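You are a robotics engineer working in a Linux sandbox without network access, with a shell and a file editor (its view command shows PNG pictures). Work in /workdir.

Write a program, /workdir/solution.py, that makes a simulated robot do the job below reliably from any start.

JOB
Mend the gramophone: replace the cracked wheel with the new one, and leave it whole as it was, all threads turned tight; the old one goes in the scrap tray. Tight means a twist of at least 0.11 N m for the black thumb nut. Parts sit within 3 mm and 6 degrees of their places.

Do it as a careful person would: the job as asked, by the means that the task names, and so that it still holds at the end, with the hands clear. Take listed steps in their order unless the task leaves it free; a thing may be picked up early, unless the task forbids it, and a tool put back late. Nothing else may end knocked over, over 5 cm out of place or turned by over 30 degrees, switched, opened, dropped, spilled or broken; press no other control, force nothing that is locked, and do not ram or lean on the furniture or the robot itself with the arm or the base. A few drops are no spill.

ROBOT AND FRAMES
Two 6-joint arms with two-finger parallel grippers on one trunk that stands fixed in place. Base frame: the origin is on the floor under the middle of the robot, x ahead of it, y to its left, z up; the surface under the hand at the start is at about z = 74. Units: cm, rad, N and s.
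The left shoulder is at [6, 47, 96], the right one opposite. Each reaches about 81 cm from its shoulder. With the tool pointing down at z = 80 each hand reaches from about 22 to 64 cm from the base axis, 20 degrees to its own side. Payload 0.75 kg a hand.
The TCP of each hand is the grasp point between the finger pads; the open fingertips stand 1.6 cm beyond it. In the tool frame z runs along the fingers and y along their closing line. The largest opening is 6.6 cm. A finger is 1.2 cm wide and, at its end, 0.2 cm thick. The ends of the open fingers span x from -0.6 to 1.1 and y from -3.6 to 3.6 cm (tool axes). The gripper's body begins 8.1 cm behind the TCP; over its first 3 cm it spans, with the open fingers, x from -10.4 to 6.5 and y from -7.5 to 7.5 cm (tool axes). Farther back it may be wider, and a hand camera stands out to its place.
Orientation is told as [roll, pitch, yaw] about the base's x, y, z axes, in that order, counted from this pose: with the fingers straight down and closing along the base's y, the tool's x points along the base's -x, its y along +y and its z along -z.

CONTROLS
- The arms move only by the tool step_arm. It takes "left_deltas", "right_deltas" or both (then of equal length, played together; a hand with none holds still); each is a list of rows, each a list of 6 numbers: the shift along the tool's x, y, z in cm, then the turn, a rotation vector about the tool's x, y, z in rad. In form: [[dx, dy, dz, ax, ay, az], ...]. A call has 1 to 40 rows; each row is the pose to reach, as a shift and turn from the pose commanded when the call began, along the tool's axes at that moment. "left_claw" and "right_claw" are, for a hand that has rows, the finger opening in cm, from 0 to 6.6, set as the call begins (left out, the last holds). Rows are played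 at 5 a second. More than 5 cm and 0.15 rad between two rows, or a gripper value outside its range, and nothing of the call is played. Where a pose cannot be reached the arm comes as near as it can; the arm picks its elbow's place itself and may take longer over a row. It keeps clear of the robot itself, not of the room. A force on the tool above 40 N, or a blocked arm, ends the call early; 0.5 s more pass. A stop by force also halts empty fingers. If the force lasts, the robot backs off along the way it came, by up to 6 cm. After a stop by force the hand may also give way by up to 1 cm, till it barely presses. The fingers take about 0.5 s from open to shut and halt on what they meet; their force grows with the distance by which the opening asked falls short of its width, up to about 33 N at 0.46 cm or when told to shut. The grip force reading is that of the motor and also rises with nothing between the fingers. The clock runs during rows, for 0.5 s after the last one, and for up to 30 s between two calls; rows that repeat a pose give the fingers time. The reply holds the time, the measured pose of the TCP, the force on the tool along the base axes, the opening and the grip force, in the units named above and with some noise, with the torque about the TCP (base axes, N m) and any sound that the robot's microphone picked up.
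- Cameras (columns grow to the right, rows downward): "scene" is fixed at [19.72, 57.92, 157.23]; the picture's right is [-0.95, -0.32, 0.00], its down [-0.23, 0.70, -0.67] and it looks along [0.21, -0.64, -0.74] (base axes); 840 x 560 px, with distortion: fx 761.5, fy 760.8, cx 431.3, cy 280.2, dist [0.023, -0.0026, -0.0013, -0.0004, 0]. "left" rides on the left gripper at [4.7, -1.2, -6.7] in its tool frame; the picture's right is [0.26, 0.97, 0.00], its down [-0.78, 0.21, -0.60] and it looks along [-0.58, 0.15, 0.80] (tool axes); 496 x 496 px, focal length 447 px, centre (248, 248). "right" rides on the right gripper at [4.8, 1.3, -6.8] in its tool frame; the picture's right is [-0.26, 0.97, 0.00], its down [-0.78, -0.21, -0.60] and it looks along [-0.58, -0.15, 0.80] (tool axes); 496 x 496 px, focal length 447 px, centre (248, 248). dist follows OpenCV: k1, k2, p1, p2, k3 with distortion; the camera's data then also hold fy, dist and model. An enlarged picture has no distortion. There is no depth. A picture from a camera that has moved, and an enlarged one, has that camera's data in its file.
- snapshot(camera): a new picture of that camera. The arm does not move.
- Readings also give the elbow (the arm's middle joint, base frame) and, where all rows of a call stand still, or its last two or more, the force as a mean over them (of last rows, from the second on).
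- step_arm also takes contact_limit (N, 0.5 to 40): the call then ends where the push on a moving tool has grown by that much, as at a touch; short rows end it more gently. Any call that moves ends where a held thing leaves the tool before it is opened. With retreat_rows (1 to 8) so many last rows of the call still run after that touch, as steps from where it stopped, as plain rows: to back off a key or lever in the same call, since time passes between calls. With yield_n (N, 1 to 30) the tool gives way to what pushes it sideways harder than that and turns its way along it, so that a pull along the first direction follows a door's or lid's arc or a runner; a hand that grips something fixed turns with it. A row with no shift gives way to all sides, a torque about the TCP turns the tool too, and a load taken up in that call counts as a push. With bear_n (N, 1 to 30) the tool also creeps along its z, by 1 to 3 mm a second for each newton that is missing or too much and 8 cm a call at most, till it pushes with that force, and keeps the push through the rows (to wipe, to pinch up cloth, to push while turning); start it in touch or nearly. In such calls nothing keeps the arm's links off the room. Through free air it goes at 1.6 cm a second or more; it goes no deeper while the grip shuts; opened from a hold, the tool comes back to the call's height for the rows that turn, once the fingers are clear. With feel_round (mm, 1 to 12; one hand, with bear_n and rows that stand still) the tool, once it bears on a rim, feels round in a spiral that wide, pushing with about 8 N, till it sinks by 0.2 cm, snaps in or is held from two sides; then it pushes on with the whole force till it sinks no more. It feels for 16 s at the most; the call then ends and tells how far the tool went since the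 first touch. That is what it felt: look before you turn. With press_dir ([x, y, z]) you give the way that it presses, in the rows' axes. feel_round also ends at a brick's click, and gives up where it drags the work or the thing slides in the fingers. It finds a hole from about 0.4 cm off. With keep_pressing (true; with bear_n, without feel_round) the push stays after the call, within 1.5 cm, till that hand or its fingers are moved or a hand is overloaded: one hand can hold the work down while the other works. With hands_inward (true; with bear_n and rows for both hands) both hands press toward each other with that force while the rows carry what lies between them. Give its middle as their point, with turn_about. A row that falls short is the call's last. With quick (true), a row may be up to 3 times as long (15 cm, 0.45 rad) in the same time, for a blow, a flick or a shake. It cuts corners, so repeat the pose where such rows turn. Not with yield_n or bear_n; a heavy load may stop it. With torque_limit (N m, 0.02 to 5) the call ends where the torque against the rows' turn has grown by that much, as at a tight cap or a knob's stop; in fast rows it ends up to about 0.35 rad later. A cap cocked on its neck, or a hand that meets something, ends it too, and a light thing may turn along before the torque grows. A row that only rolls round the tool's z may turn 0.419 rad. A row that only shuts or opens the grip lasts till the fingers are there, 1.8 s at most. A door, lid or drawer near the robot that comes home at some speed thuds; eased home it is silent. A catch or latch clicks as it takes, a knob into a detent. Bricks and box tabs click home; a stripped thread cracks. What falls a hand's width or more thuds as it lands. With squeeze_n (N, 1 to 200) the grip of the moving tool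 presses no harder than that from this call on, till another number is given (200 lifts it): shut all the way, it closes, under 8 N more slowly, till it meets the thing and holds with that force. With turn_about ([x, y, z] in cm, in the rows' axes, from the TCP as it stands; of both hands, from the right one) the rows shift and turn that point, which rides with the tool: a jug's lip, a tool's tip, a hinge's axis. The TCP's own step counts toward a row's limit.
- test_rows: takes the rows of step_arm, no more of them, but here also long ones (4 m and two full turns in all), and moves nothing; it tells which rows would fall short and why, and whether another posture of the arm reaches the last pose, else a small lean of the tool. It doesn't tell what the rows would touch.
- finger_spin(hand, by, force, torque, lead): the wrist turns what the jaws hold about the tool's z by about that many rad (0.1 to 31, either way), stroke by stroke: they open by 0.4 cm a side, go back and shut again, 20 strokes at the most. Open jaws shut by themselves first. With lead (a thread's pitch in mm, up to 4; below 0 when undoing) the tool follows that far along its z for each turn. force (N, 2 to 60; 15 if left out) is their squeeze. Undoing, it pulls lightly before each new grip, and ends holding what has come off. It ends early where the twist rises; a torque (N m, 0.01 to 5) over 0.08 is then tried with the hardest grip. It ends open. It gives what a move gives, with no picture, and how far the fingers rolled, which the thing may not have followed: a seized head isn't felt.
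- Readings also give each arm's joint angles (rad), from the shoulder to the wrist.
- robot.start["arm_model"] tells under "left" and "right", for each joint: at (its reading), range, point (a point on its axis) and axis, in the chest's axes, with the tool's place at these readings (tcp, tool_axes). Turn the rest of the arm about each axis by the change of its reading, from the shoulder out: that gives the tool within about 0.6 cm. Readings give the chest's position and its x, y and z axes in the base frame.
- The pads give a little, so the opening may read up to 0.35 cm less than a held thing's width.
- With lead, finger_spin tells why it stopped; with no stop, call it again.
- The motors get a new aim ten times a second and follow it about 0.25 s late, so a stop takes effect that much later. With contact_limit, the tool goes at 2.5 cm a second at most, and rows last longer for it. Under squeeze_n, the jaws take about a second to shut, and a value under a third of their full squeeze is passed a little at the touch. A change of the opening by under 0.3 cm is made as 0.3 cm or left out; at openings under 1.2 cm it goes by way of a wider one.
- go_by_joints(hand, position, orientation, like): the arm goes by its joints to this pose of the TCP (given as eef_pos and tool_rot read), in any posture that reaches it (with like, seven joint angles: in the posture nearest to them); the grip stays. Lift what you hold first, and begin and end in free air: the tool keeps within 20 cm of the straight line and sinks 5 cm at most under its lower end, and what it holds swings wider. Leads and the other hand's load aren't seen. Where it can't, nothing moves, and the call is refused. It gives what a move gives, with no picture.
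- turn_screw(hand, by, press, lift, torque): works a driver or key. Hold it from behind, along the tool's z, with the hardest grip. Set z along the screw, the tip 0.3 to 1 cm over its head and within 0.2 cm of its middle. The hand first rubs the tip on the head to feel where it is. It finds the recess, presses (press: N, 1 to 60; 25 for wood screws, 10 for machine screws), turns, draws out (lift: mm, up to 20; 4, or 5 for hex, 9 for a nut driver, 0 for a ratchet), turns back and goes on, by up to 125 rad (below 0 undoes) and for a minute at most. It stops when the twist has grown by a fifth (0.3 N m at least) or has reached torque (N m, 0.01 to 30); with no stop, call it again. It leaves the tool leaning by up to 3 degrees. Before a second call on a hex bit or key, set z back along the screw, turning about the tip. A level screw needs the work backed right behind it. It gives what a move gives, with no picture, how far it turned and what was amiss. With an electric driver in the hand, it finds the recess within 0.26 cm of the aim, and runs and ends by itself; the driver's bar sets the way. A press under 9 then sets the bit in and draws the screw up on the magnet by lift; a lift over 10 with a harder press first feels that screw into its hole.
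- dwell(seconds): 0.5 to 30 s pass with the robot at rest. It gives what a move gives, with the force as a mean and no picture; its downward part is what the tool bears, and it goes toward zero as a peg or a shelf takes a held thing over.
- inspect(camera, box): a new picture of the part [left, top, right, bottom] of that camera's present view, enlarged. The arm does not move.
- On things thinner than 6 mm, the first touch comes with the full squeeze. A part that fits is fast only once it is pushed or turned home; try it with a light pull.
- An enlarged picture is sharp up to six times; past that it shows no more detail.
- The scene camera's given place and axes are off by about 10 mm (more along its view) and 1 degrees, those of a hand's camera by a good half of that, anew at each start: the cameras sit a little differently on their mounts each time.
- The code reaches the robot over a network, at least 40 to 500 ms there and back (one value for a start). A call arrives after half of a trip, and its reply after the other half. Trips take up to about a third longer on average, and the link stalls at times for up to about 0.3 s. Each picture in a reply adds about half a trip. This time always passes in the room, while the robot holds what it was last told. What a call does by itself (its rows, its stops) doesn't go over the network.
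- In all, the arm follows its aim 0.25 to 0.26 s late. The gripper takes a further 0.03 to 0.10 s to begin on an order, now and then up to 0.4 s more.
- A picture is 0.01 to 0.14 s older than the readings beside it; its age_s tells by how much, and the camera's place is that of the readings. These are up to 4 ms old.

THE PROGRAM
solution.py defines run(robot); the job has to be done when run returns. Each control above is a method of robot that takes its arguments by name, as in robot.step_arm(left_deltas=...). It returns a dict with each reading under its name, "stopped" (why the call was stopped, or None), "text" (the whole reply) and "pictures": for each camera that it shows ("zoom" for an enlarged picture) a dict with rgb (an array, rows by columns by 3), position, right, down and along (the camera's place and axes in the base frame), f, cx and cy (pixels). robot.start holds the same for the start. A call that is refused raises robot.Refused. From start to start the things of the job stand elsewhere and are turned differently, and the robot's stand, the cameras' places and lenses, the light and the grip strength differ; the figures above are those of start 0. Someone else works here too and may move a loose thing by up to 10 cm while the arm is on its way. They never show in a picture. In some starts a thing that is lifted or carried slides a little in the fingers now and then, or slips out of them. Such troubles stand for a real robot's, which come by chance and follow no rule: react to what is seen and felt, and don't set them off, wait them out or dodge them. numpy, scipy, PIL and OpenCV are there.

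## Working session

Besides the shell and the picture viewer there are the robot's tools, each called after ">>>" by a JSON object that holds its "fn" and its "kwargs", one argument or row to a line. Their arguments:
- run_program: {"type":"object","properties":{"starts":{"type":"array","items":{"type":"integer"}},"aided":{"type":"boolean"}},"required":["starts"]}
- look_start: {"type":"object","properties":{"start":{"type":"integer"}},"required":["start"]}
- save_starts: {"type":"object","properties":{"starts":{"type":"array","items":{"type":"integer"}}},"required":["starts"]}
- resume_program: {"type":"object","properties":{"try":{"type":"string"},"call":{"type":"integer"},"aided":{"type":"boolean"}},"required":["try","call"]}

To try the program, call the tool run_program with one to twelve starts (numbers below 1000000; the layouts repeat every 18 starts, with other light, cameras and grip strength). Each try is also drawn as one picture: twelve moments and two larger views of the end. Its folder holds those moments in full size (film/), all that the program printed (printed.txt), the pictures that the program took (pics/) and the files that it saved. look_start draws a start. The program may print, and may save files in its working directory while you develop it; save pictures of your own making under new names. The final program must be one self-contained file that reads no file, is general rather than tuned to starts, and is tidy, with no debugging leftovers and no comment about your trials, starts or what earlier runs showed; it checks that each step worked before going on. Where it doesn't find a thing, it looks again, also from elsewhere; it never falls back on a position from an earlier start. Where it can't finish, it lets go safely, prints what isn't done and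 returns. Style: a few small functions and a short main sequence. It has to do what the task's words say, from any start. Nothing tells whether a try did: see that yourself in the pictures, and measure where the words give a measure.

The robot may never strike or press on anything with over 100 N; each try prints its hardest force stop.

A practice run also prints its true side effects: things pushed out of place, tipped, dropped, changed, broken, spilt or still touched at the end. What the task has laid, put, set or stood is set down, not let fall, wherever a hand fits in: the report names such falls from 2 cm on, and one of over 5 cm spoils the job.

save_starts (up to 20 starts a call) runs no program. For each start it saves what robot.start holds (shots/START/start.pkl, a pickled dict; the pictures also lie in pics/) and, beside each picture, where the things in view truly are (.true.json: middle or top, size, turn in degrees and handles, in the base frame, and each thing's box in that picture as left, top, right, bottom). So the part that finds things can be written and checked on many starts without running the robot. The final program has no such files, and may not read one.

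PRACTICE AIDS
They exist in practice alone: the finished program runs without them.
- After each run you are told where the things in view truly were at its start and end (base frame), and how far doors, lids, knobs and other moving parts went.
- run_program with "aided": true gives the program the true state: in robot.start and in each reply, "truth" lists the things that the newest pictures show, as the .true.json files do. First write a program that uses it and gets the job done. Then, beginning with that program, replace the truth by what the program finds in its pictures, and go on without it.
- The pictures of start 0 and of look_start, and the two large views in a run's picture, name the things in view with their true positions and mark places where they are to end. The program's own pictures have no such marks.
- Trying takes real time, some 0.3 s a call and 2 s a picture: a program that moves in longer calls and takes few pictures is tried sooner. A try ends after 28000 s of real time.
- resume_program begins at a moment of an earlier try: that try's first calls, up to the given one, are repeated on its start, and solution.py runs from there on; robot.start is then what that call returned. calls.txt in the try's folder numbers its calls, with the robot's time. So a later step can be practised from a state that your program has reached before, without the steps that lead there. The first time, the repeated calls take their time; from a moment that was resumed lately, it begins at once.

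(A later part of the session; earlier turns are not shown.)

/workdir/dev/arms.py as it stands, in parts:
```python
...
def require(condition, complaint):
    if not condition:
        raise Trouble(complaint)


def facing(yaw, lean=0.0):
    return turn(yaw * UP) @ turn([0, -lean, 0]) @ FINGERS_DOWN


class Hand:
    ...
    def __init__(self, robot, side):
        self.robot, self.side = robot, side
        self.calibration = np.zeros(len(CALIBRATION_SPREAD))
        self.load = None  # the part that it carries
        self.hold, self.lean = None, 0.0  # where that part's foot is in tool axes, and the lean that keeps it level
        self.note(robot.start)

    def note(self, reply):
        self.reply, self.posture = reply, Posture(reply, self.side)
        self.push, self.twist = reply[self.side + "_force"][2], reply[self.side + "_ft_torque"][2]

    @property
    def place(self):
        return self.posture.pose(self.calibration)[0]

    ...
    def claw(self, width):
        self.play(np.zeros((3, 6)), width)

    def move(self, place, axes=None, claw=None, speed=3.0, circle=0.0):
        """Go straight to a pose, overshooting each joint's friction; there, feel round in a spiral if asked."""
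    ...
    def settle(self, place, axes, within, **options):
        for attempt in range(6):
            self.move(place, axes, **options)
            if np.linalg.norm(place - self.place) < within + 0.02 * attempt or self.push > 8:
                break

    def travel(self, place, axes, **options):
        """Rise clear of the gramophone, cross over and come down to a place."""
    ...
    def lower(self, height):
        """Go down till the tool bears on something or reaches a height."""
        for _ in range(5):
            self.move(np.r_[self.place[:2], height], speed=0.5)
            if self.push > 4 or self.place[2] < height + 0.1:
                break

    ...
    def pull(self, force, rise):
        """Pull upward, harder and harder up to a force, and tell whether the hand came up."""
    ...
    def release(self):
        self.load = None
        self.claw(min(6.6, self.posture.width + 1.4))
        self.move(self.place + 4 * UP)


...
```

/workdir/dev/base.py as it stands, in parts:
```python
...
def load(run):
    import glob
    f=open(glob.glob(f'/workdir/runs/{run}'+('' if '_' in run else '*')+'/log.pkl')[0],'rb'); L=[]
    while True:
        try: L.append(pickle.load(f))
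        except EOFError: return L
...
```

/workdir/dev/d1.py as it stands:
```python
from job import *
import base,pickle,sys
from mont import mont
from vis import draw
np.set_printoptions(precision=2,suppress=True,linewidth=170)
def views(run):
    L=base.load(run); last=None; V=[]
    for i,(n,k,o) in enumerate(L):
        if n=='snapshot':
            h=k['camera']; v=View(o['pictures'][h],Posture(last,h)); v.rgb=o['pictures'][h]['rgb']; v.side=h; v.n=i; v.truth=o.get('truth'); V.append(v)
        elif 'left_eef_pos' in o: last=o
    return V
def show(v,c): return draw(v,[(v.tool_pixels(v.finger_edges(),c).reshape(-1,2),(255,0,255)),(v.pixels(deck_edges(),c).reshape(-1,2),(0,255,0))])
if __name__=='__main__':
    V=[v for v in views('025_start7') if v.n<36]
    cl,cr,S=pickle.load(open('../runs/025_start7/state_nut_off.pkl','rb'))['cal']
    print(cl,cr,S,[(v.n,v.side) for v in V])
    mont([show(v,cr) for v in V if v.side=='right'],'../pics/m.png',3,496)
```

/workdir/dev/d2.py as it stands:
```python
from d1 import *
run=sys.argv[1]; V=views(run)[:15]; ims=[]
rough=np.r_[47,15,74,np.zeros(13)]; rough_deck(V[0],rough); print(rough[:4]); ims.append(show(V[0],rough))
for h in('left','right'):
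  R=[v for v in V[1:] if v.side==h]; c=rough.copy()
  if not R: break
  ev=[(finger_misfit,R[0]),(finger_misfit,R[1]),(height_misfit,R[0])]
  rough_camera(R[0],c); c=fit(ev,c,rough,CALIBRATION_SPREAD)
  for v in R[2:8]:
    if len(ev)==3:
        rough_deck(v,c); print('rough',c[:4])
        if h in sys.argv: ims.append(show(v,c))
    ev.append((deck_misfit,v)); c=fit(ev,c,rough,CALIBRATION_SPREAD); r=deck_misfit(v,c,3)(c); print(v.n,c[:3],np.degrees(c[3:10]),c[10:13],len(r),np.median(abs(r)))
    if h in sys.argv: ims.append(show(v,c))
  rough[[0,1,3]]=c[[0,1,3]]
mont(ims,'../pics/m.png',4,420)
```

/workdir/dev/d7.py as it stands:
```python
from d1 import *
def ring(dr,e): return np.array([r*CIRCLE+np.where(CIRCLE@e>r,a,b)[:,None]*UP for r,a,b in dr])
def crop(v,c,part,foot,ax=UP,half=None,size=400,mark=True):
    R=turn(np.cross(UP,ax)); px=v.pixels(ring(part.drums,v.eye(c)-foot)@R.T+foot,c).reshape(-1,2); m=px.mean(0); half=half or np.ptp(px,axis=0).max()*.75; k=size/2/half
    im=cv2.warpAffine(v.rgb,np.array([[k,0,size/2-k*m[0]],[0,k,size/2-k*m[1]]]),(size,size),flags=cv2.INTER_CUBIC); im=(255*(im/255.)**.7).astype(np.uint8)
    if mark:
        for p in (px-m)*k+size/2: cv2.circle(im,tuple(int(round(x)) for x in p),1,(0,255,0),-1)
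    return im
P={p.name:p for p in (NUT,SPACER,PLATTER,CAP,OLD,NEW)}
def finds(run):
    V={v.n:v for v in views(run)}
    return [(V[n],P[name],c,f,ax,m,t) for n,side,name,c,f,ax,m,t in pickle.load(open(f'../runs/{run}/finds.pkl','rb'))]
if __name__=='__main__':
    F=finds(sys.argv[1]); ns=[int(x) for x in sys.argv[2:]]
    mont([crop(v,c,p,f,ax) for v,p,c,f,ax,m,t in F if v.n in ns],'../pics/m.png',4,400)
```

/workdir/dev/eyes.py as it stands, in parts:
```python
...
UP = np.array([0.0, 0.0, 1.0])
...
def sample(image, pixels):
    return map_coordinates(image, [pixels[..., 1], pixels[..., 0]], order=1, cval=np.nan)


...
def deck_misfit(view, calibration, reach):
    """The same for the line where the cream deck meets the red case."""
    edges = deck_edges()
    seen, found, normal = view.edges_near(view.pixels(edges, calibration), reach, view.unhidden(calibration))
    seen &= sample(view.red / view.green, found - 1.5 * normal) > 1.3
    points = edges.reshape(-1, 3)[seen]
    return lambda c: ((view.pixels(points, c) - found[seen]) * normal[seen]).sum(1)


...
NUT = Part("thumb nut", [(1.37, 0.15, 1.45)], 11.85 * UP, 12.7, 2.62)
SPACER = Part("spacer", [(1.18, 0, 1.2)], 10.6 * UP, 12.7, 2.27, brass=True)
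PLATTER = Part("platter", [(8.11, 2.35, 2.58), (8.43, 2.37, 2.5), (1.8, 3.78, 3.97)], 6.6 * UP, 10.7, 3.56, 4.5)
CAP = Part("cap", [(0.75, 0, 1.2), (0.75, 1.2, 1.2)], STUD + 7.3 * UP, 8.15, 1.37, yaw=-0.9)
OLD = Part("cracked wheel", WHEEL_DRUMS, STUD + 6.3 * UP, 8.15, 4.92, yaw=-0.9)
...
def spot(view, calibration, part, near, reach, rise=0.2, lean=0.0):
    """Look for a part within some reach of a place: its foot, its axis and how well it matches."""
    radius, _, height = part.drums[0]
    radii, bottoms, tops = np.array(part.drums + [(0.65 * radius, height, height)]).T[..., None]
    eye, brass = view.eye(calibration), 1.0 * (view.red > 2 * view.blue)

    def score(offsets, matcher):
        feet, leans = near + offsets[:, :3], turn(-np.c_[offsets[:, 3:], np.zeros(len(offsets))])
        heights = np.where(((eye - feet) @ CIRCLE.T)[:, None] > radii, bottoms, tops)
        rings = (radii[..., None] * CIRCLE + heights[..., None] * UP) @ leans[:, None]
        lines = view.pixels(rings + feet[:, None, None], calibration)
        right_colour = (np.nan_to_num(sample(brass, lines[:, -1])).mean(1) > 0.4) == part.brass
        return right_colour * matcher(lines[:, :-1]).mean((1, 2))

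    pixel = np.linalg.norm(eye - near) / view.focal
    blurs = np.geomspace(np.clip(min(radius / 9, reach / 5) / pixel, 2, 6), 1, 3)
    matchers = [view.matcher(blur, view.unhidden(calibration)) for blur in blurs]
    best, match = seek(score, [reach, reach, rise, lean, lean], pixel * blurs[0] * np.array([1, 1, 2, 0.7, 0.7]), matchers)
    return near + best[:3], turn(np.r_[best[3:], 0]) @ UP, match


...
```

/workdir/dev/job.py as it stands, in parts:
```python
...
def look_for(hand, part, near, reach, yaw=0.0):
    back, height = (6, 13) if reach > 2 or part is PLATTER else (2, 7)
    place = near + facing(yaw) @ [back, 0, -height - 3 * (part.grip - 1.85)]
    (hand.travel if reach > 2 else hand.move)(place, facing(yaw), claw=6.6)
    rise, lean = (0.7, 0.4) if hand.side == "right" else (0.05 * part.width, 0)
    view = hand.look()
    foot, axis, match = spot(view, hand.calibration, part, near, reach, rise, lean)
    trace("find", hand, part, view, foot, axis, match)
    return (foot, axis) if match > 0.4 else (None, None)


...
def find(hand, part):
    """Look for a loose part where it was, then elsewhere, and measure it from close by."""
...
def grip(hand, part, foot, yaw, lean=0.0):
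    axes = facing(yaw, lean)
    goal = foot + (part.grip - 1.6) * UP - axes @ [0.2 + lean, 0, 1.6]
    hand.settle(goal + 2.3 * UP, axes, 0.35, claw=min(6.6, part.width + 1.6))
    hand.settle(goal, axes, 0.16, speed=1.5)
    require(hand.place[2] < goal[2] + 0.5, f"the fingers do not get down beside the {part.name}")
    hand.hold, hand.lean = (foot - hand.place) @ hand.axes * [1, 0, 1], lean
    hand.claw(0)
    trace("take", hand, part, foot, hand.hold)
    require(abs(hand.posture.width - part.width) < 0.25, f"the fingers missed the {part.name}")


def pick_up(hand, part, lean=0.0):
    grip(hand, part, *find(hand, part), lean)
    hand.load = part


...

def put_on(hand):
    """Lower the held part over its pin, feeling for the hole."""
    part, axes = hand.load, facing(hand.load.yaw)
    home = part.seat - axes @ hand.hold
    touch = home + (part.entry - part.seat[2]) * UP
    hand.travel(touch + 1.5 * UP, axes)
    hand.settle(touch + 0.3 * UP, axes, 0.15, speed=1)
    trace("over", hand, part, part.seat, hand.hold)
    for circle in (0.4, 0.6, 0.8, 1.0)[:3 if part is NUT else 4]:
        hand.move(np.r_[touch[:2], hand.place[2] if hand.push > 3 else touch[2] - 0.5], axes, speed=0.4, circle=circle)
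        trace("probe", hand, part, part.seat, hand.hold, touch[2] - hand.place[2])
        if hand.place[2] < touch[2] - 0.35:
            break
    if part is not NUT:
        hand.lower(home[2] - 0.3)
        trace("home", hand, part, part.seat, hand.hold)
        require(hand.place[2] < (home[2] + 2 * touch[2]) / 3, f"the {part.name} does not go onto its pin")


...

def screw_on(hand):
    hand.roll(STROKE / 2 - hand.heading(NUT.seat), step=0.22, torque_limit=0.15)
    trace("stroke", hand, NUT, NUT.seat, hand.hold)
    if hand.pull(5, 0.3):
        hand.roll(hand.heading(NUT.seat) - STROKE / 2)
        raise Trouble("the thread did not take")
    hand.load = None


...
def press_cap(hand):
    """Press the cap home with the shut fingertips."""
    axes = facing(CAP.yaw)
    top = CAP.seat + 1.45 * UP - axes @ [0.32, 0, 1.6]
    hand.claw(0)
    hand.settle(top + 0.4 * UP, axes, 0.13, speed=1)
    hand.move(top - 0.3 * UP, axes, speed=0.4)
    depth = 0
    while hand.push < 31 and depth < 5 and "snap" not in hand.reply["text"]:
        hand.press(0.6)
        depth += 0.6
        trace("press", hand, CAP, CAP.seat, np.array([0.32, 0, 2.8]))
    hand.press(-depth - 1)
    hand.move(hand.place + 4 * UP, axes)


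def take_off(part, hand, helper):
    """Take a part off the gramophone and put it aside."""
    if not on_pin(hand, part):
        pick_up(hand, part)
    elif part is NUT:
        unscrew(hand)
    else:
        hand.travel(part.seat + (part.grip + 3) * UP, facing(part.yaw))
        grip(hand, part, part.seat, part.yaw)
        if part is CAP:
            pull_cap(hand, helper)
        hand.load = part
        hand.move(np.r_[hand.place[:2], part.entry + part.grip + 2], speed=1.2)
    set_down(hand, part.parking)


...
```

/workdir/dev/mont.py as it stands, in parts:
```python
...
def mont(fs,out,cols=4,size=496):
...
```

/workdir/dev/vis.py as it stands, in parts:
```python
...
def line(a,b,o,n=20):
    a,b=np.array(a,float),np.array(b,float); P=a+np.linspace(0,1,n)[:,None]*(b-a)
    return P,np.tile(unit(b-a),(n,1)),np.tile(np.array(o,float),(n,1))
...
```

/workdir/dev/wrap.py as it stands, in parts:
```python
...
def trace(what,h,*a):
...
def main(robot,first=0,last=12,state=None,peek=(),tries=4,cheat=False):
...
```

```bash
cd /workdir/dev; python - <<'E'
def sub(f,*pairs):
    s=open(f).read()
    for a,b in zip(pairs[::2],pairs[1::2]):
        assert s.count(a)==1,(f,a,s.count(a)); s=s.replace(a,b)
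    open(f,'w').write(s)
def func(f,name,new):
    s=open(f).read(); a=s.index('def '+name+'('); b=s.find('\n\n\n',a); b=len(s)-1 if b<0 else b
    open(f,'w').write(s[:a]+new.strip()+s[b:])
import inspect
open('ed.py','w').write('''
def sub(f,*pairs):
    s=open(f).read()
    for a,b in zip(pairs[::2],pairs[1::2]):
        assert s.count(a)==1,(f,a,s.count(a)); s=s.replace(a,b)
    open(f,'w').write(s)
def func(f,name,new):
    s=open(f).read(); a=s.index('\\ndef '+name+'(')+1; b=s.find('\\n\\n\\n',a); b=len(s)-1 if b<0 else b
    open(f,'w').write(s[:a]+new.strip()+s[b:] if new else s[:a]+s[b+3:])
''')
sub('eyes.py','found - 1.5 * normal) > 1.3','found - 2.5 * normal) > 1.2 * sample(view.red / view.green, found + 3 * normal)',
 '[(0.75, 0, 1.2), (0.75, 1.2, 1.2)]','[(0.75, 0.05, 1.2), (0.75, 1.2, 1.2)]',
 '[(1.18, 0, 1.2)]','[(1.18, 0, 1.2), (1.18, 1.2, 1.2)]',
 '''    radius, _, height = part.drums[0]
''','''    radius, height = part.drums[0][0], np.mean(part.drums[0][1:])
''',
 '''        right_colour = (np.nan_to_num(sample(brass, lines[:, -1])).mean(1) > 0.4) == part.brass
        return right_colour * matcher''','''        share = np.nan_to_num(sample(brass, lines[:, -1])).mean(1)
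        return (share > 0.4 if part.brass else share < 0.2) * matcher''')
sub('arms.py','''        self.note(robot.start)
''','''        self.heard = ""
        self.note(robot.start)
''','''reply[self.side + "_ft_torque"][2]
''','''reply[self.side + "_ft_torque"][2]
        self.heard += "".join(line for line in reply["text"].splitlines() if line.startswith("heard"))
''')
sub('job.py','''    hand.hold, hand.lean = (foot - hand.place) @ hand.axes * [1, 0, 1], lean
    hand.claw(0)
''','''    hand.claw(0)
    hand.hold, hand.lean = (foot - hand.place) @ hand.axes * [1, 0, 1], lean
''','else (0.05 * part.width, 0)','else (0.04 * part.width if np.linalg.norm(near - part.place) < 1 else 0.5, 0)',
'''def screw_on(hand):
''','''def screw_on(hand):
    hand.lower(hand.place[2] - 0.4)
''','''"snap" not in hand.reply["text"]:''','''"snap" not in hand.heard:''',
'''    hand.move(hand.place + 4 * UP, axes)
''','''    hand.move(hand.place + 3 * UP, axes)
    if "snap" not in hand.heard:
        grip(hand, CAP, CAP.seat, CAP.yaw)
        hand.load = CAP if hand.pull(4, 0.3) else None
        require(not hand.load, "the cap does not snap home")
        hand.release()
''','''        pick_up(hand, part)
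        put_on(hand)
''','''        pick_up(hand, part)
        hand.heard = ""
        put_on(hand)
''','    if part is CAP:\n        press_cap','    if part is CAP and "snap" not in hand.heard:\n        press_cap')
func('job.py','put_on','''
def put_on(hand):
    """Lower the held part over its pin, feeling round wider and wider while it does not sink."""
    part, axes = hand.load, facing(hand.load.yaw)
    home = part.seat - axes @ hand.hold
    touch = home + (part.entry - part.seat[2]) * UP
    bottom, widest = (touch[2] - 0.15, 0.7) if part is NUT else (home[2] + 0.35, 1.1)
    hand.travel(touch + 1.5 * UP, axes)
    hand.settle(touch + 0.3 * UP, axes, 0.13, speed=1)
    trace("over", hand, part, part.seat, hand.hold)
    circle, lowest = 0.4, touch[2]
    while circle < widest and hand.place[2] > bottom:
        height = max(hand.place[2] - 0.9 * (hand.push < 3), bottom - 0.35)
        hand.move(np.r_[home[:2], height], axes, speed=0.4, circle=circle)
        trace("probe", hand, part, part.seat, hand.hold, touch[2] - hand.place[2])
        circle, lowest = (0.25, hand.place[2]) if hand.place[2] < lowest - 0.35 else (circle + 0.2, lowest)
    require(part is NUT or lowest < (bottom + touch[2]) / 2, f"the {part.name} does not go onto its pin")
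''')
E
cat > ../solution.py <<'E'
import sys; sys.path.insert(0,'/workdir/dev')
import wrap
def run(robot): wrap.main(robot,peek=('over',),tries=3,cheat=True)
E
cat > d9.py <<'E'
from d7 import *
for v,p,c,f,ax,m,t in finds(sys.argv[1]):
    if np.linalg.norm(f-p.seat)<1: print(v.n,p.name,round(m,2),round(spot(v,c,p,p.seat,.3,.5)[2],2),np.linalg.norm(t-p.seat)<1)
E
python d9.py 026_start12
```

```text
52 thumb nut 0.45 0.48 True
99 spacer 0.68 0.67 True
118 platter 0.74 0.74 True
138 cap 0.77 0.77 True
179 cracked wheel 0.58 0.58 True
250 new wheel 0.0 0.0 False
276 new wheel 0.86 0.86 True
279 cap 0.0 0.0 False
316 cap 0.83 0.83 True
319 platter 0.11 0.11 False
349 platter 0.77 0.77 True
352 spacer 0.0 -0.0 False
384 spacer 0.73 0.71 True
387 thumb nut 0.27 0.15 False
432 thumb nut 0.27 0.15 False
504 thumb nut 0.49 0.53 True
```

>>> {"fn": "run_program", "kwargs": {
  "starts": [10,16,17,2],
  "aided": true
}}

```text
start 10: the program ran to its end; ended at 993 s after 500 calls; force stops 0; side effects: none; picture: runs/027_start10/film.png
truly, at the start (base frame, cm): new wheel middle [39.7, -23.0, 75.4], turned 73.0 degrees; gramophone platter middle [48.5, 10.5, 82.6], turned -90.0 degrees; brass spacer middle [48.5, 10.5, 85.2], turned -90.0 degrees; black thumb nut middle [48.5, 10.5, 86.7], turned -90.0 degrees; scrap tray inside top [53.4, -21.7, 74.4], turned -94.0 degrees; spares board middle [39.5, -18.4, 74.4], turned -116.0 degrees; scrap tray middle [53.4, -21.7, 75.5], turned -94.0 degrees; small yellow t-shirt middle [56.0, 54.2, 77.0], its own corners (two of the hem, then the upper outer ends) [[50.6, 52.6, 74.1], [51.8, 58.8, 74.1], [54.2, 63.8, 74.1], [60.5, 52.4, 74.1]], the middle of its top edge [54.8, 59.3, 77.3], 21% lying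 open; red portable gramophone middle [48.5, 8.0, 80.4], turned -90.0 degrees
truly, at the end (base frame, cm): gramophone platter middle [48.8, 10.2, 82.6], turned -90.0 degrees; brass spacer middle [48.8, 10.2, 85.2], turned -92.0 degrees; black thumb nut middle [48.8, 10.3, 86.7], turned -120.0 degrees; cracked wheel middle [54.1, -22.1, 74.9], turned -39.0 degrees; scrap tray inside top [53.5, -21.7, 74.4], turned -94.0 degrees; spares board middle [39.5, -18.4, 74.4], turned -116.0 degrees; scrap tray middle [53.5, -21.7, 75.5], turned -94.0 degrees; red portable gramophone middle [48.8, 7.8, 80.4], turned -90.0 degrees; light tent light switch middle [44.4, -54.0, 84.3], turned to -10.0 degrees (shut -10.0, open 10.0); gramophone leaflet middle [76.4, 12.9, 87.3], turned -81.0 degrees; small yellow t-shirt middle [56.0, 54.2, 77.0], its own corners (two of the hem, then the upper outer ends) [[50.6, 52.6, 74.1], [51.8, 58.8, 74.1], [54.2, 63.8, 74.1], [60.5, 52.4, 74.1]], the middle of its top edge [54.8, 59.3, 77.3], 21% lying open
truly, parts that move: light tent light switch turns from -10 (shut) to 10 (open) degrees: -10 at the start, -10 to -10 on the way, -10 at the end; props drawer slides from 0 (shut) to 328 (open) mm: 0 at the start, 0 to 0 on the way, 0 at the end
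264 Trouble: the new wheel does not go onto its pin
359 Trouble: the fingers missed the platter
end 500 992.5

start 16: the program ran to its end; ended at 930 s after 456 calls; force stops 0; side effects: none; picture: runs/027_start16/film.png
truly, at the start (base frame, cm): new wheel middle [39.8, -11.2, 75.2], turned 129.0 degrees; gramophone platter middle [48.5, 10.5, 82.6], turned -90.0 degrees; brass spacer middle [48.5, 10.5, 85.2], turned -90.0 degrees; black thumb nut middle [48.5, 10.5, 86.7], turned -90.0 degrees; scrap tray inside top [53.9, -15.8, 74.4], turned -98.0 degrees; spares board middle [37.8, -16.6, 74.4], turned -97.0 degrees; red portable gramophone middle [48.5, 8.0, 80.4], turned -90.0 degrees; scrap tray middle [53.9, -15.8, 75.5], turned -98.0 degrees
truly, at the end (base frame, cm): gramophone platter middle [48.7, 10.3, 82.6], turned -92.0 degrees; brass spacer middle [48.7, 10.3, 85.2], turned -91.0 degrees; black thumb nut middle [48.7, 10.4, 86.7], turned -113.0 degrees; cracked wheel middle [54.6, -16.2, 74.9], turned -38.0 degrees; scrap tray inside top [54.3, -15.5, 74.4], turned -98.0 degrees; spares board middle [37.7, -16.6, 74.4], turned -97.0 degrees; red portable gramophone middle [48.7, 7.9, 80.4], turned -90.0 degrees; scrap tray middle [54.3, -15.5, 75.5], turned -98.0 degrees; gramophone leaflet middle [74.0, -2.6, 87.3], turned -85.0 degrees
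end 456 929.8

start 17: the program ran to its end; ended at 814 s after 428 calls; force stops 0; side effects: none; picture: runs/027_start17/film.png
truly, at the start (base frame, cm): new wheel middle [35.4, -12.0, 75.4], turned 173.0 degrees; gramophone platter middle [48.5, 20.5, 82.6], turned -90.0 degrees; brass spacer middle [48.5, 20.5, 85.2], turned -90.0 degrees; black thumb nut middle [48.5, 20.5, 86.7], turned -90.0 degrees; scrap tray inside top [55.0, -12.9, 74.4], turned -121.0 degrees; red portable gramophone middle [48.5, 18.0, 80.4], turned -90.0 degrees; spares board middle [36.1, -7.1, 74.4], turned -82.0 degrees; scrap tray middle [55.0, -12.9, 75.5], turned -121.0 degrees
truly, at the end (base frame, cm): gramophone platter middle [48.7, 20.4, 82.6], turned -90.0 degrees; brass spacer middle [48.7, 20.4, 85.2], turned -90.0 degrees; black thumb nut middle [48.7, 20.4, 86.7], turned -110.0 degrees; cracked wheel middle [55.5, -12.8, 74.9], turned -38.0 degrees; scrap tray inside top [55.1, -13.0, 74.4], turned -121.0 degrees; spares board middle [36.1, -7.1, 74.4], turned -82.0 degrees; scrap tray middle [55.1, -13.0, 75.5], turned -121.0 degrees; red portable gramophone middle [48.7, 17.9, 80.4], turned -90.0 degrees; gramophone leaflet middle [77.2, 12.2, 87.3], turned -95.0 degrees
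truly, parts that move: props drawer slides from 0 (shut) to 328 (open) mm: 0 at the start, 0 to 0 on the way, 0 at the end
end 428 814.0

start 2: the program ran to its end; ended at 127 s after 78 calls; force stops 0; side effects: none; picture: runs/027_start2/film.png
truly, at the start (base frame, cm): new wheel middle [44.0, -13.0, 75.3], turned -162.0 degrees; gramophone platter middle [48.5, 15.5, 82.6], turned -90.0 degrees; brass spacer middle [48.5, 15.5, 85.2], turned -90.0 degrees; black thumb nut middle [48.5, 15.5, 86.7], turned -90.0 degrees; scrap tray inside top [54.7, -15.0, 74.4], turned -89.0 degrees; spares board middle [39.6, -10.9, 74.4], turned -105.0 degrees; red portable gramophone middle [48.5, 13.0, 80.4], turned -90.0 degrees; scrap tray middle [54.7, -15.0, 75.5], turned -89.0 degrees
truly, at the end (base frame, cm): new wheel middle [44.0, -13.0, 75.3], turned -162.0 degrees; gramophone platter middle [48.5, 15.5, 82.6], turned -90.0 degrees; brass spacer middle [48.5, 15.5, 85.2], turned -90.0 degrees; black thumb nut middle [48.5, 15.5, 86.7], turned -90.0 degrees; scrap tray inside top [54.7, -15.0, 74.4], turned -89.0 degrees; red portable gramophone middle [48.5, 13.0, 80.4], turned -90.0 degrees; small yellow t-shirt middle [56.0, 59.2, 77.0], its own corners (two of the hem, then the upper outer ends) [[50.6, 57.6, 74.1], [51.8, 63.8, 74.1], [54.2, 68.8, 74.1], [60.5, 57.4, 74.1]], the middle of its top edge [54.8, 64.3, 77.3], 21% lying open; spares board middle [39.6, -10.9, 74.4], turned -105.0 degrees; scrap tray middle [54.7, -15.0, 75.5], turned -89.0 degrees
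25 Trouble: the gramophone is not to be made out
51 Trouble: the gramophone is not to be made out
77 Trouble: the gramophone is not to be made out
FAILED find the gramophone
end 78 127.1
```

```bash
cd /workdir; awk '/== 8/,0' runs/027_start10/trace.txt | grep -v -E "deck|on_pin|pull|tight " | cut -c1-150 | sed 's/ Tz[-0-9.]*//'; cd dev; python d2.py 027_start2 left
```

```text
== 8 fit the new wheel call 234 t 400.0
238 find new wheel [-3.72  3.66  5.84] err [11.58  9.86  5.84] 0 0 0.0
242 find new wheel [-15.41  -6.21   0.09] err [-0.11 -0.01  0.09] 0 0 0.88
245 find new wheel [-15.39  -6.15   0.1 ] err [-0.09  0.05  0.1 ] 0 0 0.86
249 take new wheel est [0.   0.02 0.  ] F[0.6 0.1 0.8] w4.92  
255 over new wheel est [0.09 0.03 2.09] true [ 0.3 -0.2  2. ] 0 F[ 0.2  0.1 -1.1] w4.92  
257 probe new wheel est [ 0.09 -0.21  1.9 ] -0.05 F[-0.3  1.   3.8] w4.92  
258 probe new wheel est [-0.07  0.24  1.79] 0.06 F[-4.3  4.1  0.7] w4.92  
259 probe new wheel est [-0.07  0.18  1.24] 0.61 F[-7.6  8.   6.7] w4.88  
260 probe new wheel est [-0.07  0.17  1.2 ] 0.64 F[-9.2  8.6  8.1] w4.88  
261 probe new wheel est [-0.05  0.17  1.19] 0.67 F[-6.3  5.9 13.5] w4.88  
262 probe new wheel est [-0.04  0.18  1.17] 0.68 F[-9.3  9.   9.5] w4.88  
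263 probe new wheel est [-0.03  0.16  1.05] 0.81 F[-8.7  8.3 12.1] w4.88  
264 probe new wheel est [0.13 0.03 0.98] 0.87 F[-8.6  9.3  8.8] w4.88  
264 Trouble: the new wheel does not go onto its pin
269 down new wheel est [-0.04  0.12  0.28] F[ 0.3 -0.1  8.5] w4.88  
278 find new wheel [-3.72  3.66  5.84] err [11.78 10.16  5.84] 0 0 0.0
282 find new wheel [-15.55  -6.49   0.11] err [-0.05  0.01  0.11] 0 0 0.88
285 find new wheel [-15.53  -6.44   0.08] err [-0.03  0.06  0.08] 0 0 0.86
289 take new wheel est [-0.   -0.09  0.  ] F[ 1.  -2.1  1.1] w4.88  
294 over new wheel est [-0.    0.1   2.22] true [-0.  -0.1  2.1] 1 F[-3.7  3.9 -1.2] w4.88  
296 probe new wheel est [0.13 0.04 1.91] -0.06 F[-3.8  5.3  5.3] w4.88  
297 probe new wheel est [-0.28 -0.25  1.91] -0.06 F[-5.6  4.1  3.7] w4.88  
298 probe new wheel est [-0.06  0.16  1.27] 0.58 F[-0.5 -0.1  2.8] w4.88  
299 probe new wheel est [-0.08  0.18  0.24] 1.61 F[-4.3  4.  -0.8] w4.88  
305 find new wheel [-3.76  4.06  6.59] err [0.14 0.26 0.29] 0 0 0.87
== 9 fit the cap call 305 t 589.2
308 find cap [-3.72  3.66  6.84] err [nan nan nan] 0 -1 0.0
312 find cap [-14.04  18.1   -0.13] err [-0.04  0.1  -0.13] 0 0 0.78
315 find cap [-14.09  18.14  -0.13] err [-0.09  0.14 -0.13] 0 0 0.75
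318 take cap est [-0.  -0.1  0. ] F[ 0.   0.1 -0.2] w1.37  
323 over cap est [ 0.13 -0.02  1.09] true [ 0.2 -0.3  1.2] 0 F[ 0.4 -0.1 -0.5] w1.37  
325 probe cap est [ 0.03 -0.18  0.72] 0.13 F[1.  0.3 6.4] w1.37  
326 probe cap est [0.05 0.04 0.68] 0.17 F[-1.1 -0.3  3.4] w1.37  
327 probe cap est [-0.11  0.21  0.15] 0.7 F[ 0.6 -0.7 -0.5] w1.37  
334 press cap est [ 0.1  -0.08  0.11] F[ 2.6 -1.8  6.1] w0.0  
335 press cap est [ 0.1  -0.07  0.1 ] F[-2.   1.8  8.4] w0.0  
336 press cap est [ 0.1  -0.06  0.09] F[-2.5  1.7 13.8] w0.0  
337 press cap est [ 0.12 -0.07  0.07] F[ 1.4 -0.2 18.7] w0.0  
338 press cap est [ 0.16 -0.1  -0.01] F[-3.8  2.3 21.4] w0.0  ['heard: snap']
344 find cap [-3.82  4.1   7.66] err [0.08 0.3  0.36] 0 0 0.86
== 10 fit the platter call 344 t 661.3
347 find platter [ 0.3 -0.3  7.1] err [ -1.3 -22.6   7.1] 0 0 0.12
350 find platter [ 1.71 22.46 -0.09] err [ 0.11  0.16 -0.09] 0 0 0.74
353 find platter [ 1.75 22.44 -0.04] err [ 0.15  0.14 -0.04] 0 0 0.73
359 take platter est [-0.    0.06 -0.  ] F[-3.5  1.7 -0.2] w0.0  
359 Trouble: the fingers missed the platter
368 find platter [ 0.3 -0.3  7.1] err [ -5.9 -25.9   7.1] 0 0 0.11
371 find platter [ 6.29 25.75 -0.04] err [ 0.09  0.15 -0.04] 0 0 0.87
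374 find platter [ 6.29 25.73 -0.04] err [ 0.09  0.13 -0.04] 0 0 0.77
379 take platter est [-0.    0.02  0.  ] F[-2.1 -0.7  0.5] w3.55  
388 over platter est [0.12 0.06 4.25] true [ 0.1 -0.1  4.3] 1 F[ 0.1  0.2 -2.7] w3.55  
390 probe platter est [-0.04  0.04  3.13] 0.98 F[ 4.5 -3.  -1.5] w3.55  
391 probe platter est [-0.02  0.1   1.89] 2.22 F[ 5.8 -3.7 -4.8] w3.55  
392 probe platter est [0.05 0.09 1.09] 3.01 F[ 3.3 -2.2 -2.2] w3.55  
393 probe platter est [-0.02  0.08  0.27] 3.83 F[ 4.6 -2.7 -1.9] w3.55  
399 find platter [ 0.02 -0.05  6.58] err [ 0.12  0.05 -0.02] 0 0 0.76
== 11 fit the spacer call 399 t 766.1
402 find spacer [ 0.08 -0.14 10.14] err [ 12.98 -24.54  10.14] 0 0 -0.0
406 find spacer [-12.79  24.54  -0.14] err [ 0.11  0.14 -0.14] 0 0 0.89
409 find spacer [-12.85  24.55  -0.14] err [ 0.05  0.15 -0.14] 0 0 0.89
413 take spacer est [-0.   -0.04 -0.  ] F[ 0.4  0.4 -0.1] w2.29  
418 over spacer est [-0.   -0.14  2.36] true [ 0.  -0.3  2.4] 1 F[ 5.6 -5.6  0.2] w2.29  
420 probe spacer est [-0.1   0.26  1.26] 0.84 F[ 5.7 -5.5 -0.7] w2.29  
421 probe spacer est [-0.06  0.08  0.61] 1.49 F[-1.7  1.6 -1.4] w2.29  
422 probe spacer est [ 0.    0.07 -0.1 ] 2.2 F[ 1.9 -1.2 -1.5] w2.29  
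428 find spacer [-0.01  0.1  10.79] err [-0.11  0.2   0.19] 0 0 0.75
== 12 fit the thumb nut call 428 t 826.9
431 find thumb nut [ 0.18 -0.3  12.21] err [ 12.48 -31.2   12.21] 0 0 0.11
435 find thumb nut [-12.24  31.11  -0.33] err [ 0.06  0.21 -0.33] 0 0 0.82
438 find thumb nut [-12.39  31.09  -0.12] err [-0.09  0.19 -0.12] 0 0 0.77
442 take thumb nut est [0.   0.01 0.  ] F[1.1 0.1 0.4] w2.7  
447 over thumb nut est [-0.01  0.08  1.17] true [ 0.1  -0.1   1.25] 0 F[ 5.3 -3.8 -0.4] w2.7  
449 probe thumb nut est [-0.05  0.12  0.67] 0.19 F[-7.2  6.6 -4. ] w2.63  
451 stroke thumb nut est [-0.07  0.1   0.6 ] F[-5.3  3.4  9. ] w2.63  
463 stroke thumb nut est [-0.05  0.07  0.62] F[ 4.4 -5.4  3.5] w2.63  
468 stroke thumb nut est [ 0.19 -0.03  0.38] F[ 0.  -0.3 -1.2] w2.63  
471 stroke thumb nut est [0.07 0.03 0.24] F[-0.5  0.4 -1.1] w2.66  
474 stroke thumb nut est [ 0.11 -0.    0.17] F[-2.7  1.1 -2.7] w2.7  
477 stroke thumb nut est [-0.03  0.06  0.  ] F[ 1.3 -2.3  0.4] w2.7  
483 stroke thumb nut est [0.05 0.02 0.12] F[ 6.1 -5.5  4.1] w2.66  
486 stroke thumb nut est [ 0.1  -0.07 -0.03] F[-2.1  2.4  0.6] w2.63 stopped in row 6 (left hand): the torque grew by the amount asked; the co
500 find thumb nut [ 0.08 -0.3  11.64] err [ 0.08 -0.3  -0.26] 0 0 0.63
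[46.91 14.67 74.   -0.01]
rough [47.88 14.6  74.    0.01]
13 [49.2  15.3  74.02] [-1.31 -0.   -0.02 -0.02  2.1  -0.29 -0.07] [-0.59 -0.56  0.94] 58 0.061828255306543956
16 [49.18 15.47 73.75] [ 0.21 -0.    0.51  0.    1.97 -0.69 -1.62] [-0.59 -0.56  0.94] 43 0.10272946912894573
19 [48.45 16.49 74.54] [ 1.01 -0.01  0.08  0.17  2.43  0.83 -2.82] [-0.6  -0.55  0.92] 26 0.06042808335211544
22 [48.89 16.09 73.9 ] [ 0.92 -0.01  0.18  0.11  2.26 -0.07 -2.6 ] [-0.62 -0.54  0.9 ] 23 0.2146279866433352
25 [48.77 16.08 74.04] [ 0.78 -0.01  0.07  0.08  2.18  0.14 -2.45] [-0.62 -0.55  0.9 ] 6 0.1167665734236751
30 [49.05 16.09 74.29] [ 0.79  0.    0.35 -1.    2.39  0.85 -2.42] [-0.63 -0.56  0.9 ] 63 0.17217372244845647
```

View /workdir/pics/m.png

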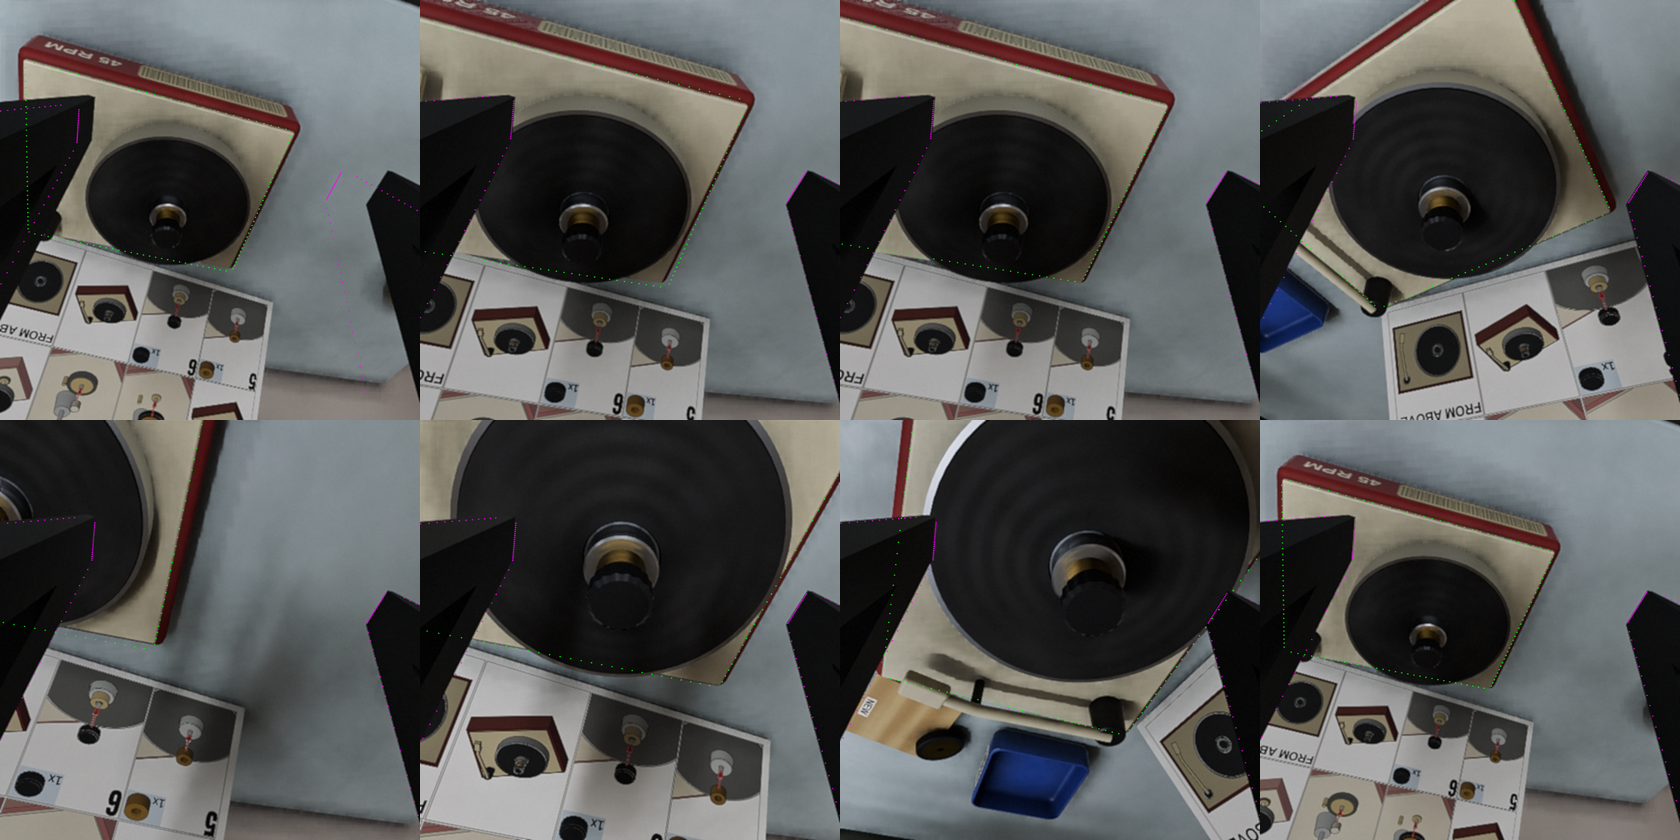

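```bash
cd /workdir; for s in 16 17; do grep -E "cal |over|probe|down|hold|tray|snap|pop" runs/027_start$s/trace.txt | cut -c1-130 | sed 's/ Tz.* w/ w/'; done; grep -h -B1 on_pin runs/027*/trace.txt | grep -v '^--' | paste - - | awk '{print $3,$(NF-3),$NF}' | sort | tr '\n' ';'; cd dev; cat > d9.py <<'E'
from d7 import *
F=finds('027_start10')
mont([crop(v,c,CAP,CAP.seat-.3*UP,half=50,mark=False) for v,p,c,f,ax,m,t in F if v.n in(238,305)]+[v.rgb for v,*_ in F if v.n==238],'../pics/m.png',3,450)
E
python d9.py
```

```text
28 cal left [-0.1  0.  -0.1 -0.2 -1.   1.6  0.3] [-0.7   0.37 -0.07] [103, 114, 1, 61, 31, 26, 23, 29, 85] [0.4 0.3 0.3 0.2 0.4 0.
47 cal right [ 0.4 -0.   0.3 -0.1  1.5  1.9 -4.9] [-0.44  0.42  1.15] [103, 112, 1, 61, 49, 44, 48] [0.3 0.3 1.4 0.2 0.1 0.1 0.1]
98 down thumb nut est [-0.42  0.04 -0.21] F[-5.2  2.4  7.7] w2.67  
115 down spacer est [-0.29  0.17 -0.19] F[-3.9  0.7 12.1] w2.3  
136 down platter est [ 0.08 -0.03 -0.12] F[-5.9  1.3  8.9] w3.56  
161 hold [-7.82 -5.96  7.95] 6 F[-1.1 -0.5 21.9] w0.0  
167 pull [-3.31  3.26 10.65] 1.51 F[ 0.1 -0.1 -2.3] w1.39  ['heard: pop']
176 down cap est [-0.07 -0.03 -0.15] F[-2.   0.8 12.2] w1.39  
193 down cracked wheel est [ 0.02 -0.11  0.02] F[-2.4  4.4 10.6] w4.98  
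== 6 put the cracked wheel in the scrap tray call 195 t 372.5
201 tray [ -9.95 -30.19  23.62] [  5.93 -27.09   0.4 ] F[-2.8 -2.8 -1.7] w6.58  
222 down cracked wheel est [ 0.17  0.22 -0.25] F[-2.  -0.8  5.6] w4.98  
244 down new wheel est [0.28 0.28 0.18] F[ -5.7 -12.7   7.9] w4.98  
267 over new wheel est [0.04 0.02 2.17] true [0.1 0.  2. ] 0 F[ 2.8 -1.4  0.3] w4.97  
269 probe new wheel est [-0.14  0.15  0.96] 0.89 F[ 0.4 -0.1 -3.2] w4.97  
270 probe new wheel est [-0.12  0.05  0.2 ] 1.65 F[-3.   1.9  0.3] w4.97  
297 over cap est [-0.04 -0.    1.05] true [0.  0.  1.1] 0 F[-2.9  2.4 -0.4] w1.39  
299 probe cap est [-0.05 -0.01  0.1 ] 0.75 F[ 0.5 -1.3  1.6] w1.39  
311 press cap est [0.04 0.09 0.04] F[-3.5  3.4 22.9] w0.0  ['heard: snap']
338 over platter est [ 0.06 -0.1   4.26] true [ 0.2 -0.2  4.2] 0 F[ 4.2 -3.2 -2.2] w3.56  
340 probe platter est [-0.03 -0.06  3.37] 0.73 F[ 3.  -2.9 -2.2] w3.56  
341 probe platter est [-0.09  0.09  2.31] 1.79 F[ 3.2 -2.6 -2.9] w3.56  
342 probe platter est [-0.11  0.1   1.53] 2.57 F[-5.6  4.6 -3.5] w3.56  
343 probe platter est [-0.02  0.03  0.47] 3.63 F[ 2.4 -0.1 -2.1] w3.56  
344 probe platter est [0.02 0.01 0.09] 4.01 F[ 5.6 -3.5  1.8] w3.56  
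372 over spacer est [-0.05 -0.01  2.31] true [ 0.1 -0.1  2.3] 0 F[ 4.9 -3.   0.2] w2.28  
374 probe spacer est [-0.15  0.12  1.24] 0.86 F[-1.8  2.1 -1.8] w2.28  
375 probe spacer est [-0.12  0.03  0.05] 2.06 F[ 3.1 -3.5 -0.6] w2.28  
403 over thumb nut est [ 0.21 -0.21  1.44] true [ 0.3  -0.3   1.45] 1 F[ 2.9 -2.3 -0.4] w2.7  
405 probe thumb nut est [0.04 0.05 0.7 ] 0.15 F[ 2.2 -2.6  1.5] w2.66  
28 cal left [-0.8 -0.1 -0.7  0.  -3.6 -1.9  1.2] [-0.66  0.56  1.35] [86, 105, 1, 49, 40, 27, 29, 26, 86] [0.4 0.3 0.3 0.1 0.2 0.3
47 cal right [ 0.3 -0.  -0.3  0.6  0.2  0.7  3. ] [ 0.39 -0.12  0.5 ] [106, 111, 1, 49, 52, 42, 45] [0.1 0.2 0.6 0.1 0.3 0.2 0.2]
88 down thumb nut est [-0.1  -0.03 -0.23] F[-4.3 -1.5 12.4] w2.64  
105 down spacer est [-0.41  0.1  -0.26] F[-5.7  2.   9.5] w2.28  
123 down platter est [ 0.34 -0.16 -0.05] F[-5.5  0.4 12.1] w3.56  
147 hold [-8.21 -6.96  6.86] 6 F[-2.2 -5.1 17.5] w0.0  
150 pull [-3.67  3.72  9.68] 0.55 F[ 1.9  0.1 -3.3] w1.38  ['heard: pop']
160 down cap est [-0.02  0.23 -0.24] F[-3.9  1.7 14.2] w1.38  
178 down cracked wheel est [-0.01  0.19  0.09] F[-1.1  2.2  6.3] w4.98  
== 6 put the cracked wheel in the scrap tray call 180 t 314.9
186 tray [ -9.6  -29.78  24.2 ] [  6.9  -33.67   0.4 ] F[-1.6 -1.9 -0.4] w6.6  
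189 tray [ -8.39 -33.54  23.75] [  6.83 -33.59   0.4 ] F[4.6 5.5 1.1] w6.6  
212 down cracked wheel est [ 0.3   0.29 -0.08] F[-0.2  0.6  4.9] w4.98  
231 down new wheel est [-0.19  0.19 -0.11] F[-2.3 -4.5  7.1] w4.96  
257 over new wheel est [-0.01 -0.06  2.12] true [ 0.  -0.2  2. ] 1 F[ 2.  -2.  -0.4] w4.94  
259 probe new wheel est [-0.07  0.16  1.33] 0.52 F[-1.1  0.4 -1.4] w4.92  
260 probe new wheel est [-0.01  0.08  0.39] 1.46 F[-0.5 -0.1 -0.5] w4.92  
261 probe new wheel est [0.01 0.09 0.13] 1.72 F[-3.9  1.2  2.4] w4.92  
287 over cap est [ 0.03 -0.1   1.04] true [ 0.  -0.2  1.1] 0 F[ 2.5 -1.3 -1.5] w1.38  
289 probe cap est [-0.05  0.11  0.34] 0.51 F[-1.5  1.4 -0.6] w1.38  
298 press cap est [ 0.01 -0.04  0.09] F[ 0.2 -0.9 18.1] w0.0  ['heard: snap']
324 over platter est [-0.03  0.02  4.32] true [ 0.1 -0.1  4.3] 0 F[ 1.3 -0.3 -1.6] w3.56  
326 probe platter est [-0.2   0.09  2.97] 1.14 F[ 1.1 -1.7 -1.8] w3.56  
327 probe platter est [-0.05  0.08  1.81] 2.29 F[-0.7  0.4 -5.2] w3.56  
328 probe platter est [-0.02  0.04  1.02] 3.08 F[-3.1  1.2 -4.3] w3.56  
329 probe platter est [-0.05 -0.01  0.08] 4.02 F[-3.4  1.8 -3.5] w3.56  
355 over spacer est [-0.04 -0.07  2.24] true [ 0.  -0.2  2.2] 0 F[ 1.7 -1.5 -1.5] w2.28  
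357 probe spacer est [-0.05  0.14  1.55] 0.55 F[-0.3  1.5 -1.7] w2.28  
358 probe spacer est [-0.03  0.01  0.63] 1.47 F[ 0.5  0.  -1.9] w2.28  
359 probe spacer est [ 0.03 -0.01  0.03] 2.07 F[-1.5  0.5 -1.9] w2.28  
384 over thumb nut est [0.11 0.09 1.15] true [0.1  0.   1.35] 1 F[-4.1  2.2 -0.4] w2.64  
386 probe thumb nut est [0.37 0.04 0.38] 0.47 F[ 5.  -1.3 -0.5] w2.6  
cap 0.0 False;cap 0.0 False;cap 0.0 False;cap 0.83 True;cap 0.84 True;cap 0.85 True;cap 0.86 True;cap 0.87 True;cap 0.88 True;cracked 0.53 True;cracked 0.59 True;cracked 0.62 True;new 0.0 False;new 0.0 False;new 0.0 False;new 0.0 False;new 0.84 True;new 0.87 True;new 0.88 True;platter 0.11 False;platter 0.11 False;platter 0.12 False;platter 0.13 False;platter 0.76 True;platter 0.77 True;platter 0.83 True;platter 0.84 True;platter 0.85 True;platter 0.86 True;spacer -0.0 False;spacer -0.0 False;spacer 0.0 False;spacer 0.71 True;spacer 0.72 True;spacer 0.75 True;spacer 0.75 True;spacer 0.75 True;spacer 0.75 True;thumb 0.09 False;thumb 0.11 False;thumb 0.12 False;thumb 0.54 True;thumb 0.58 True;thumb 0.58 True;thumb 0.6 True;thumb 0.63 True;thumb 0.64 True;
```

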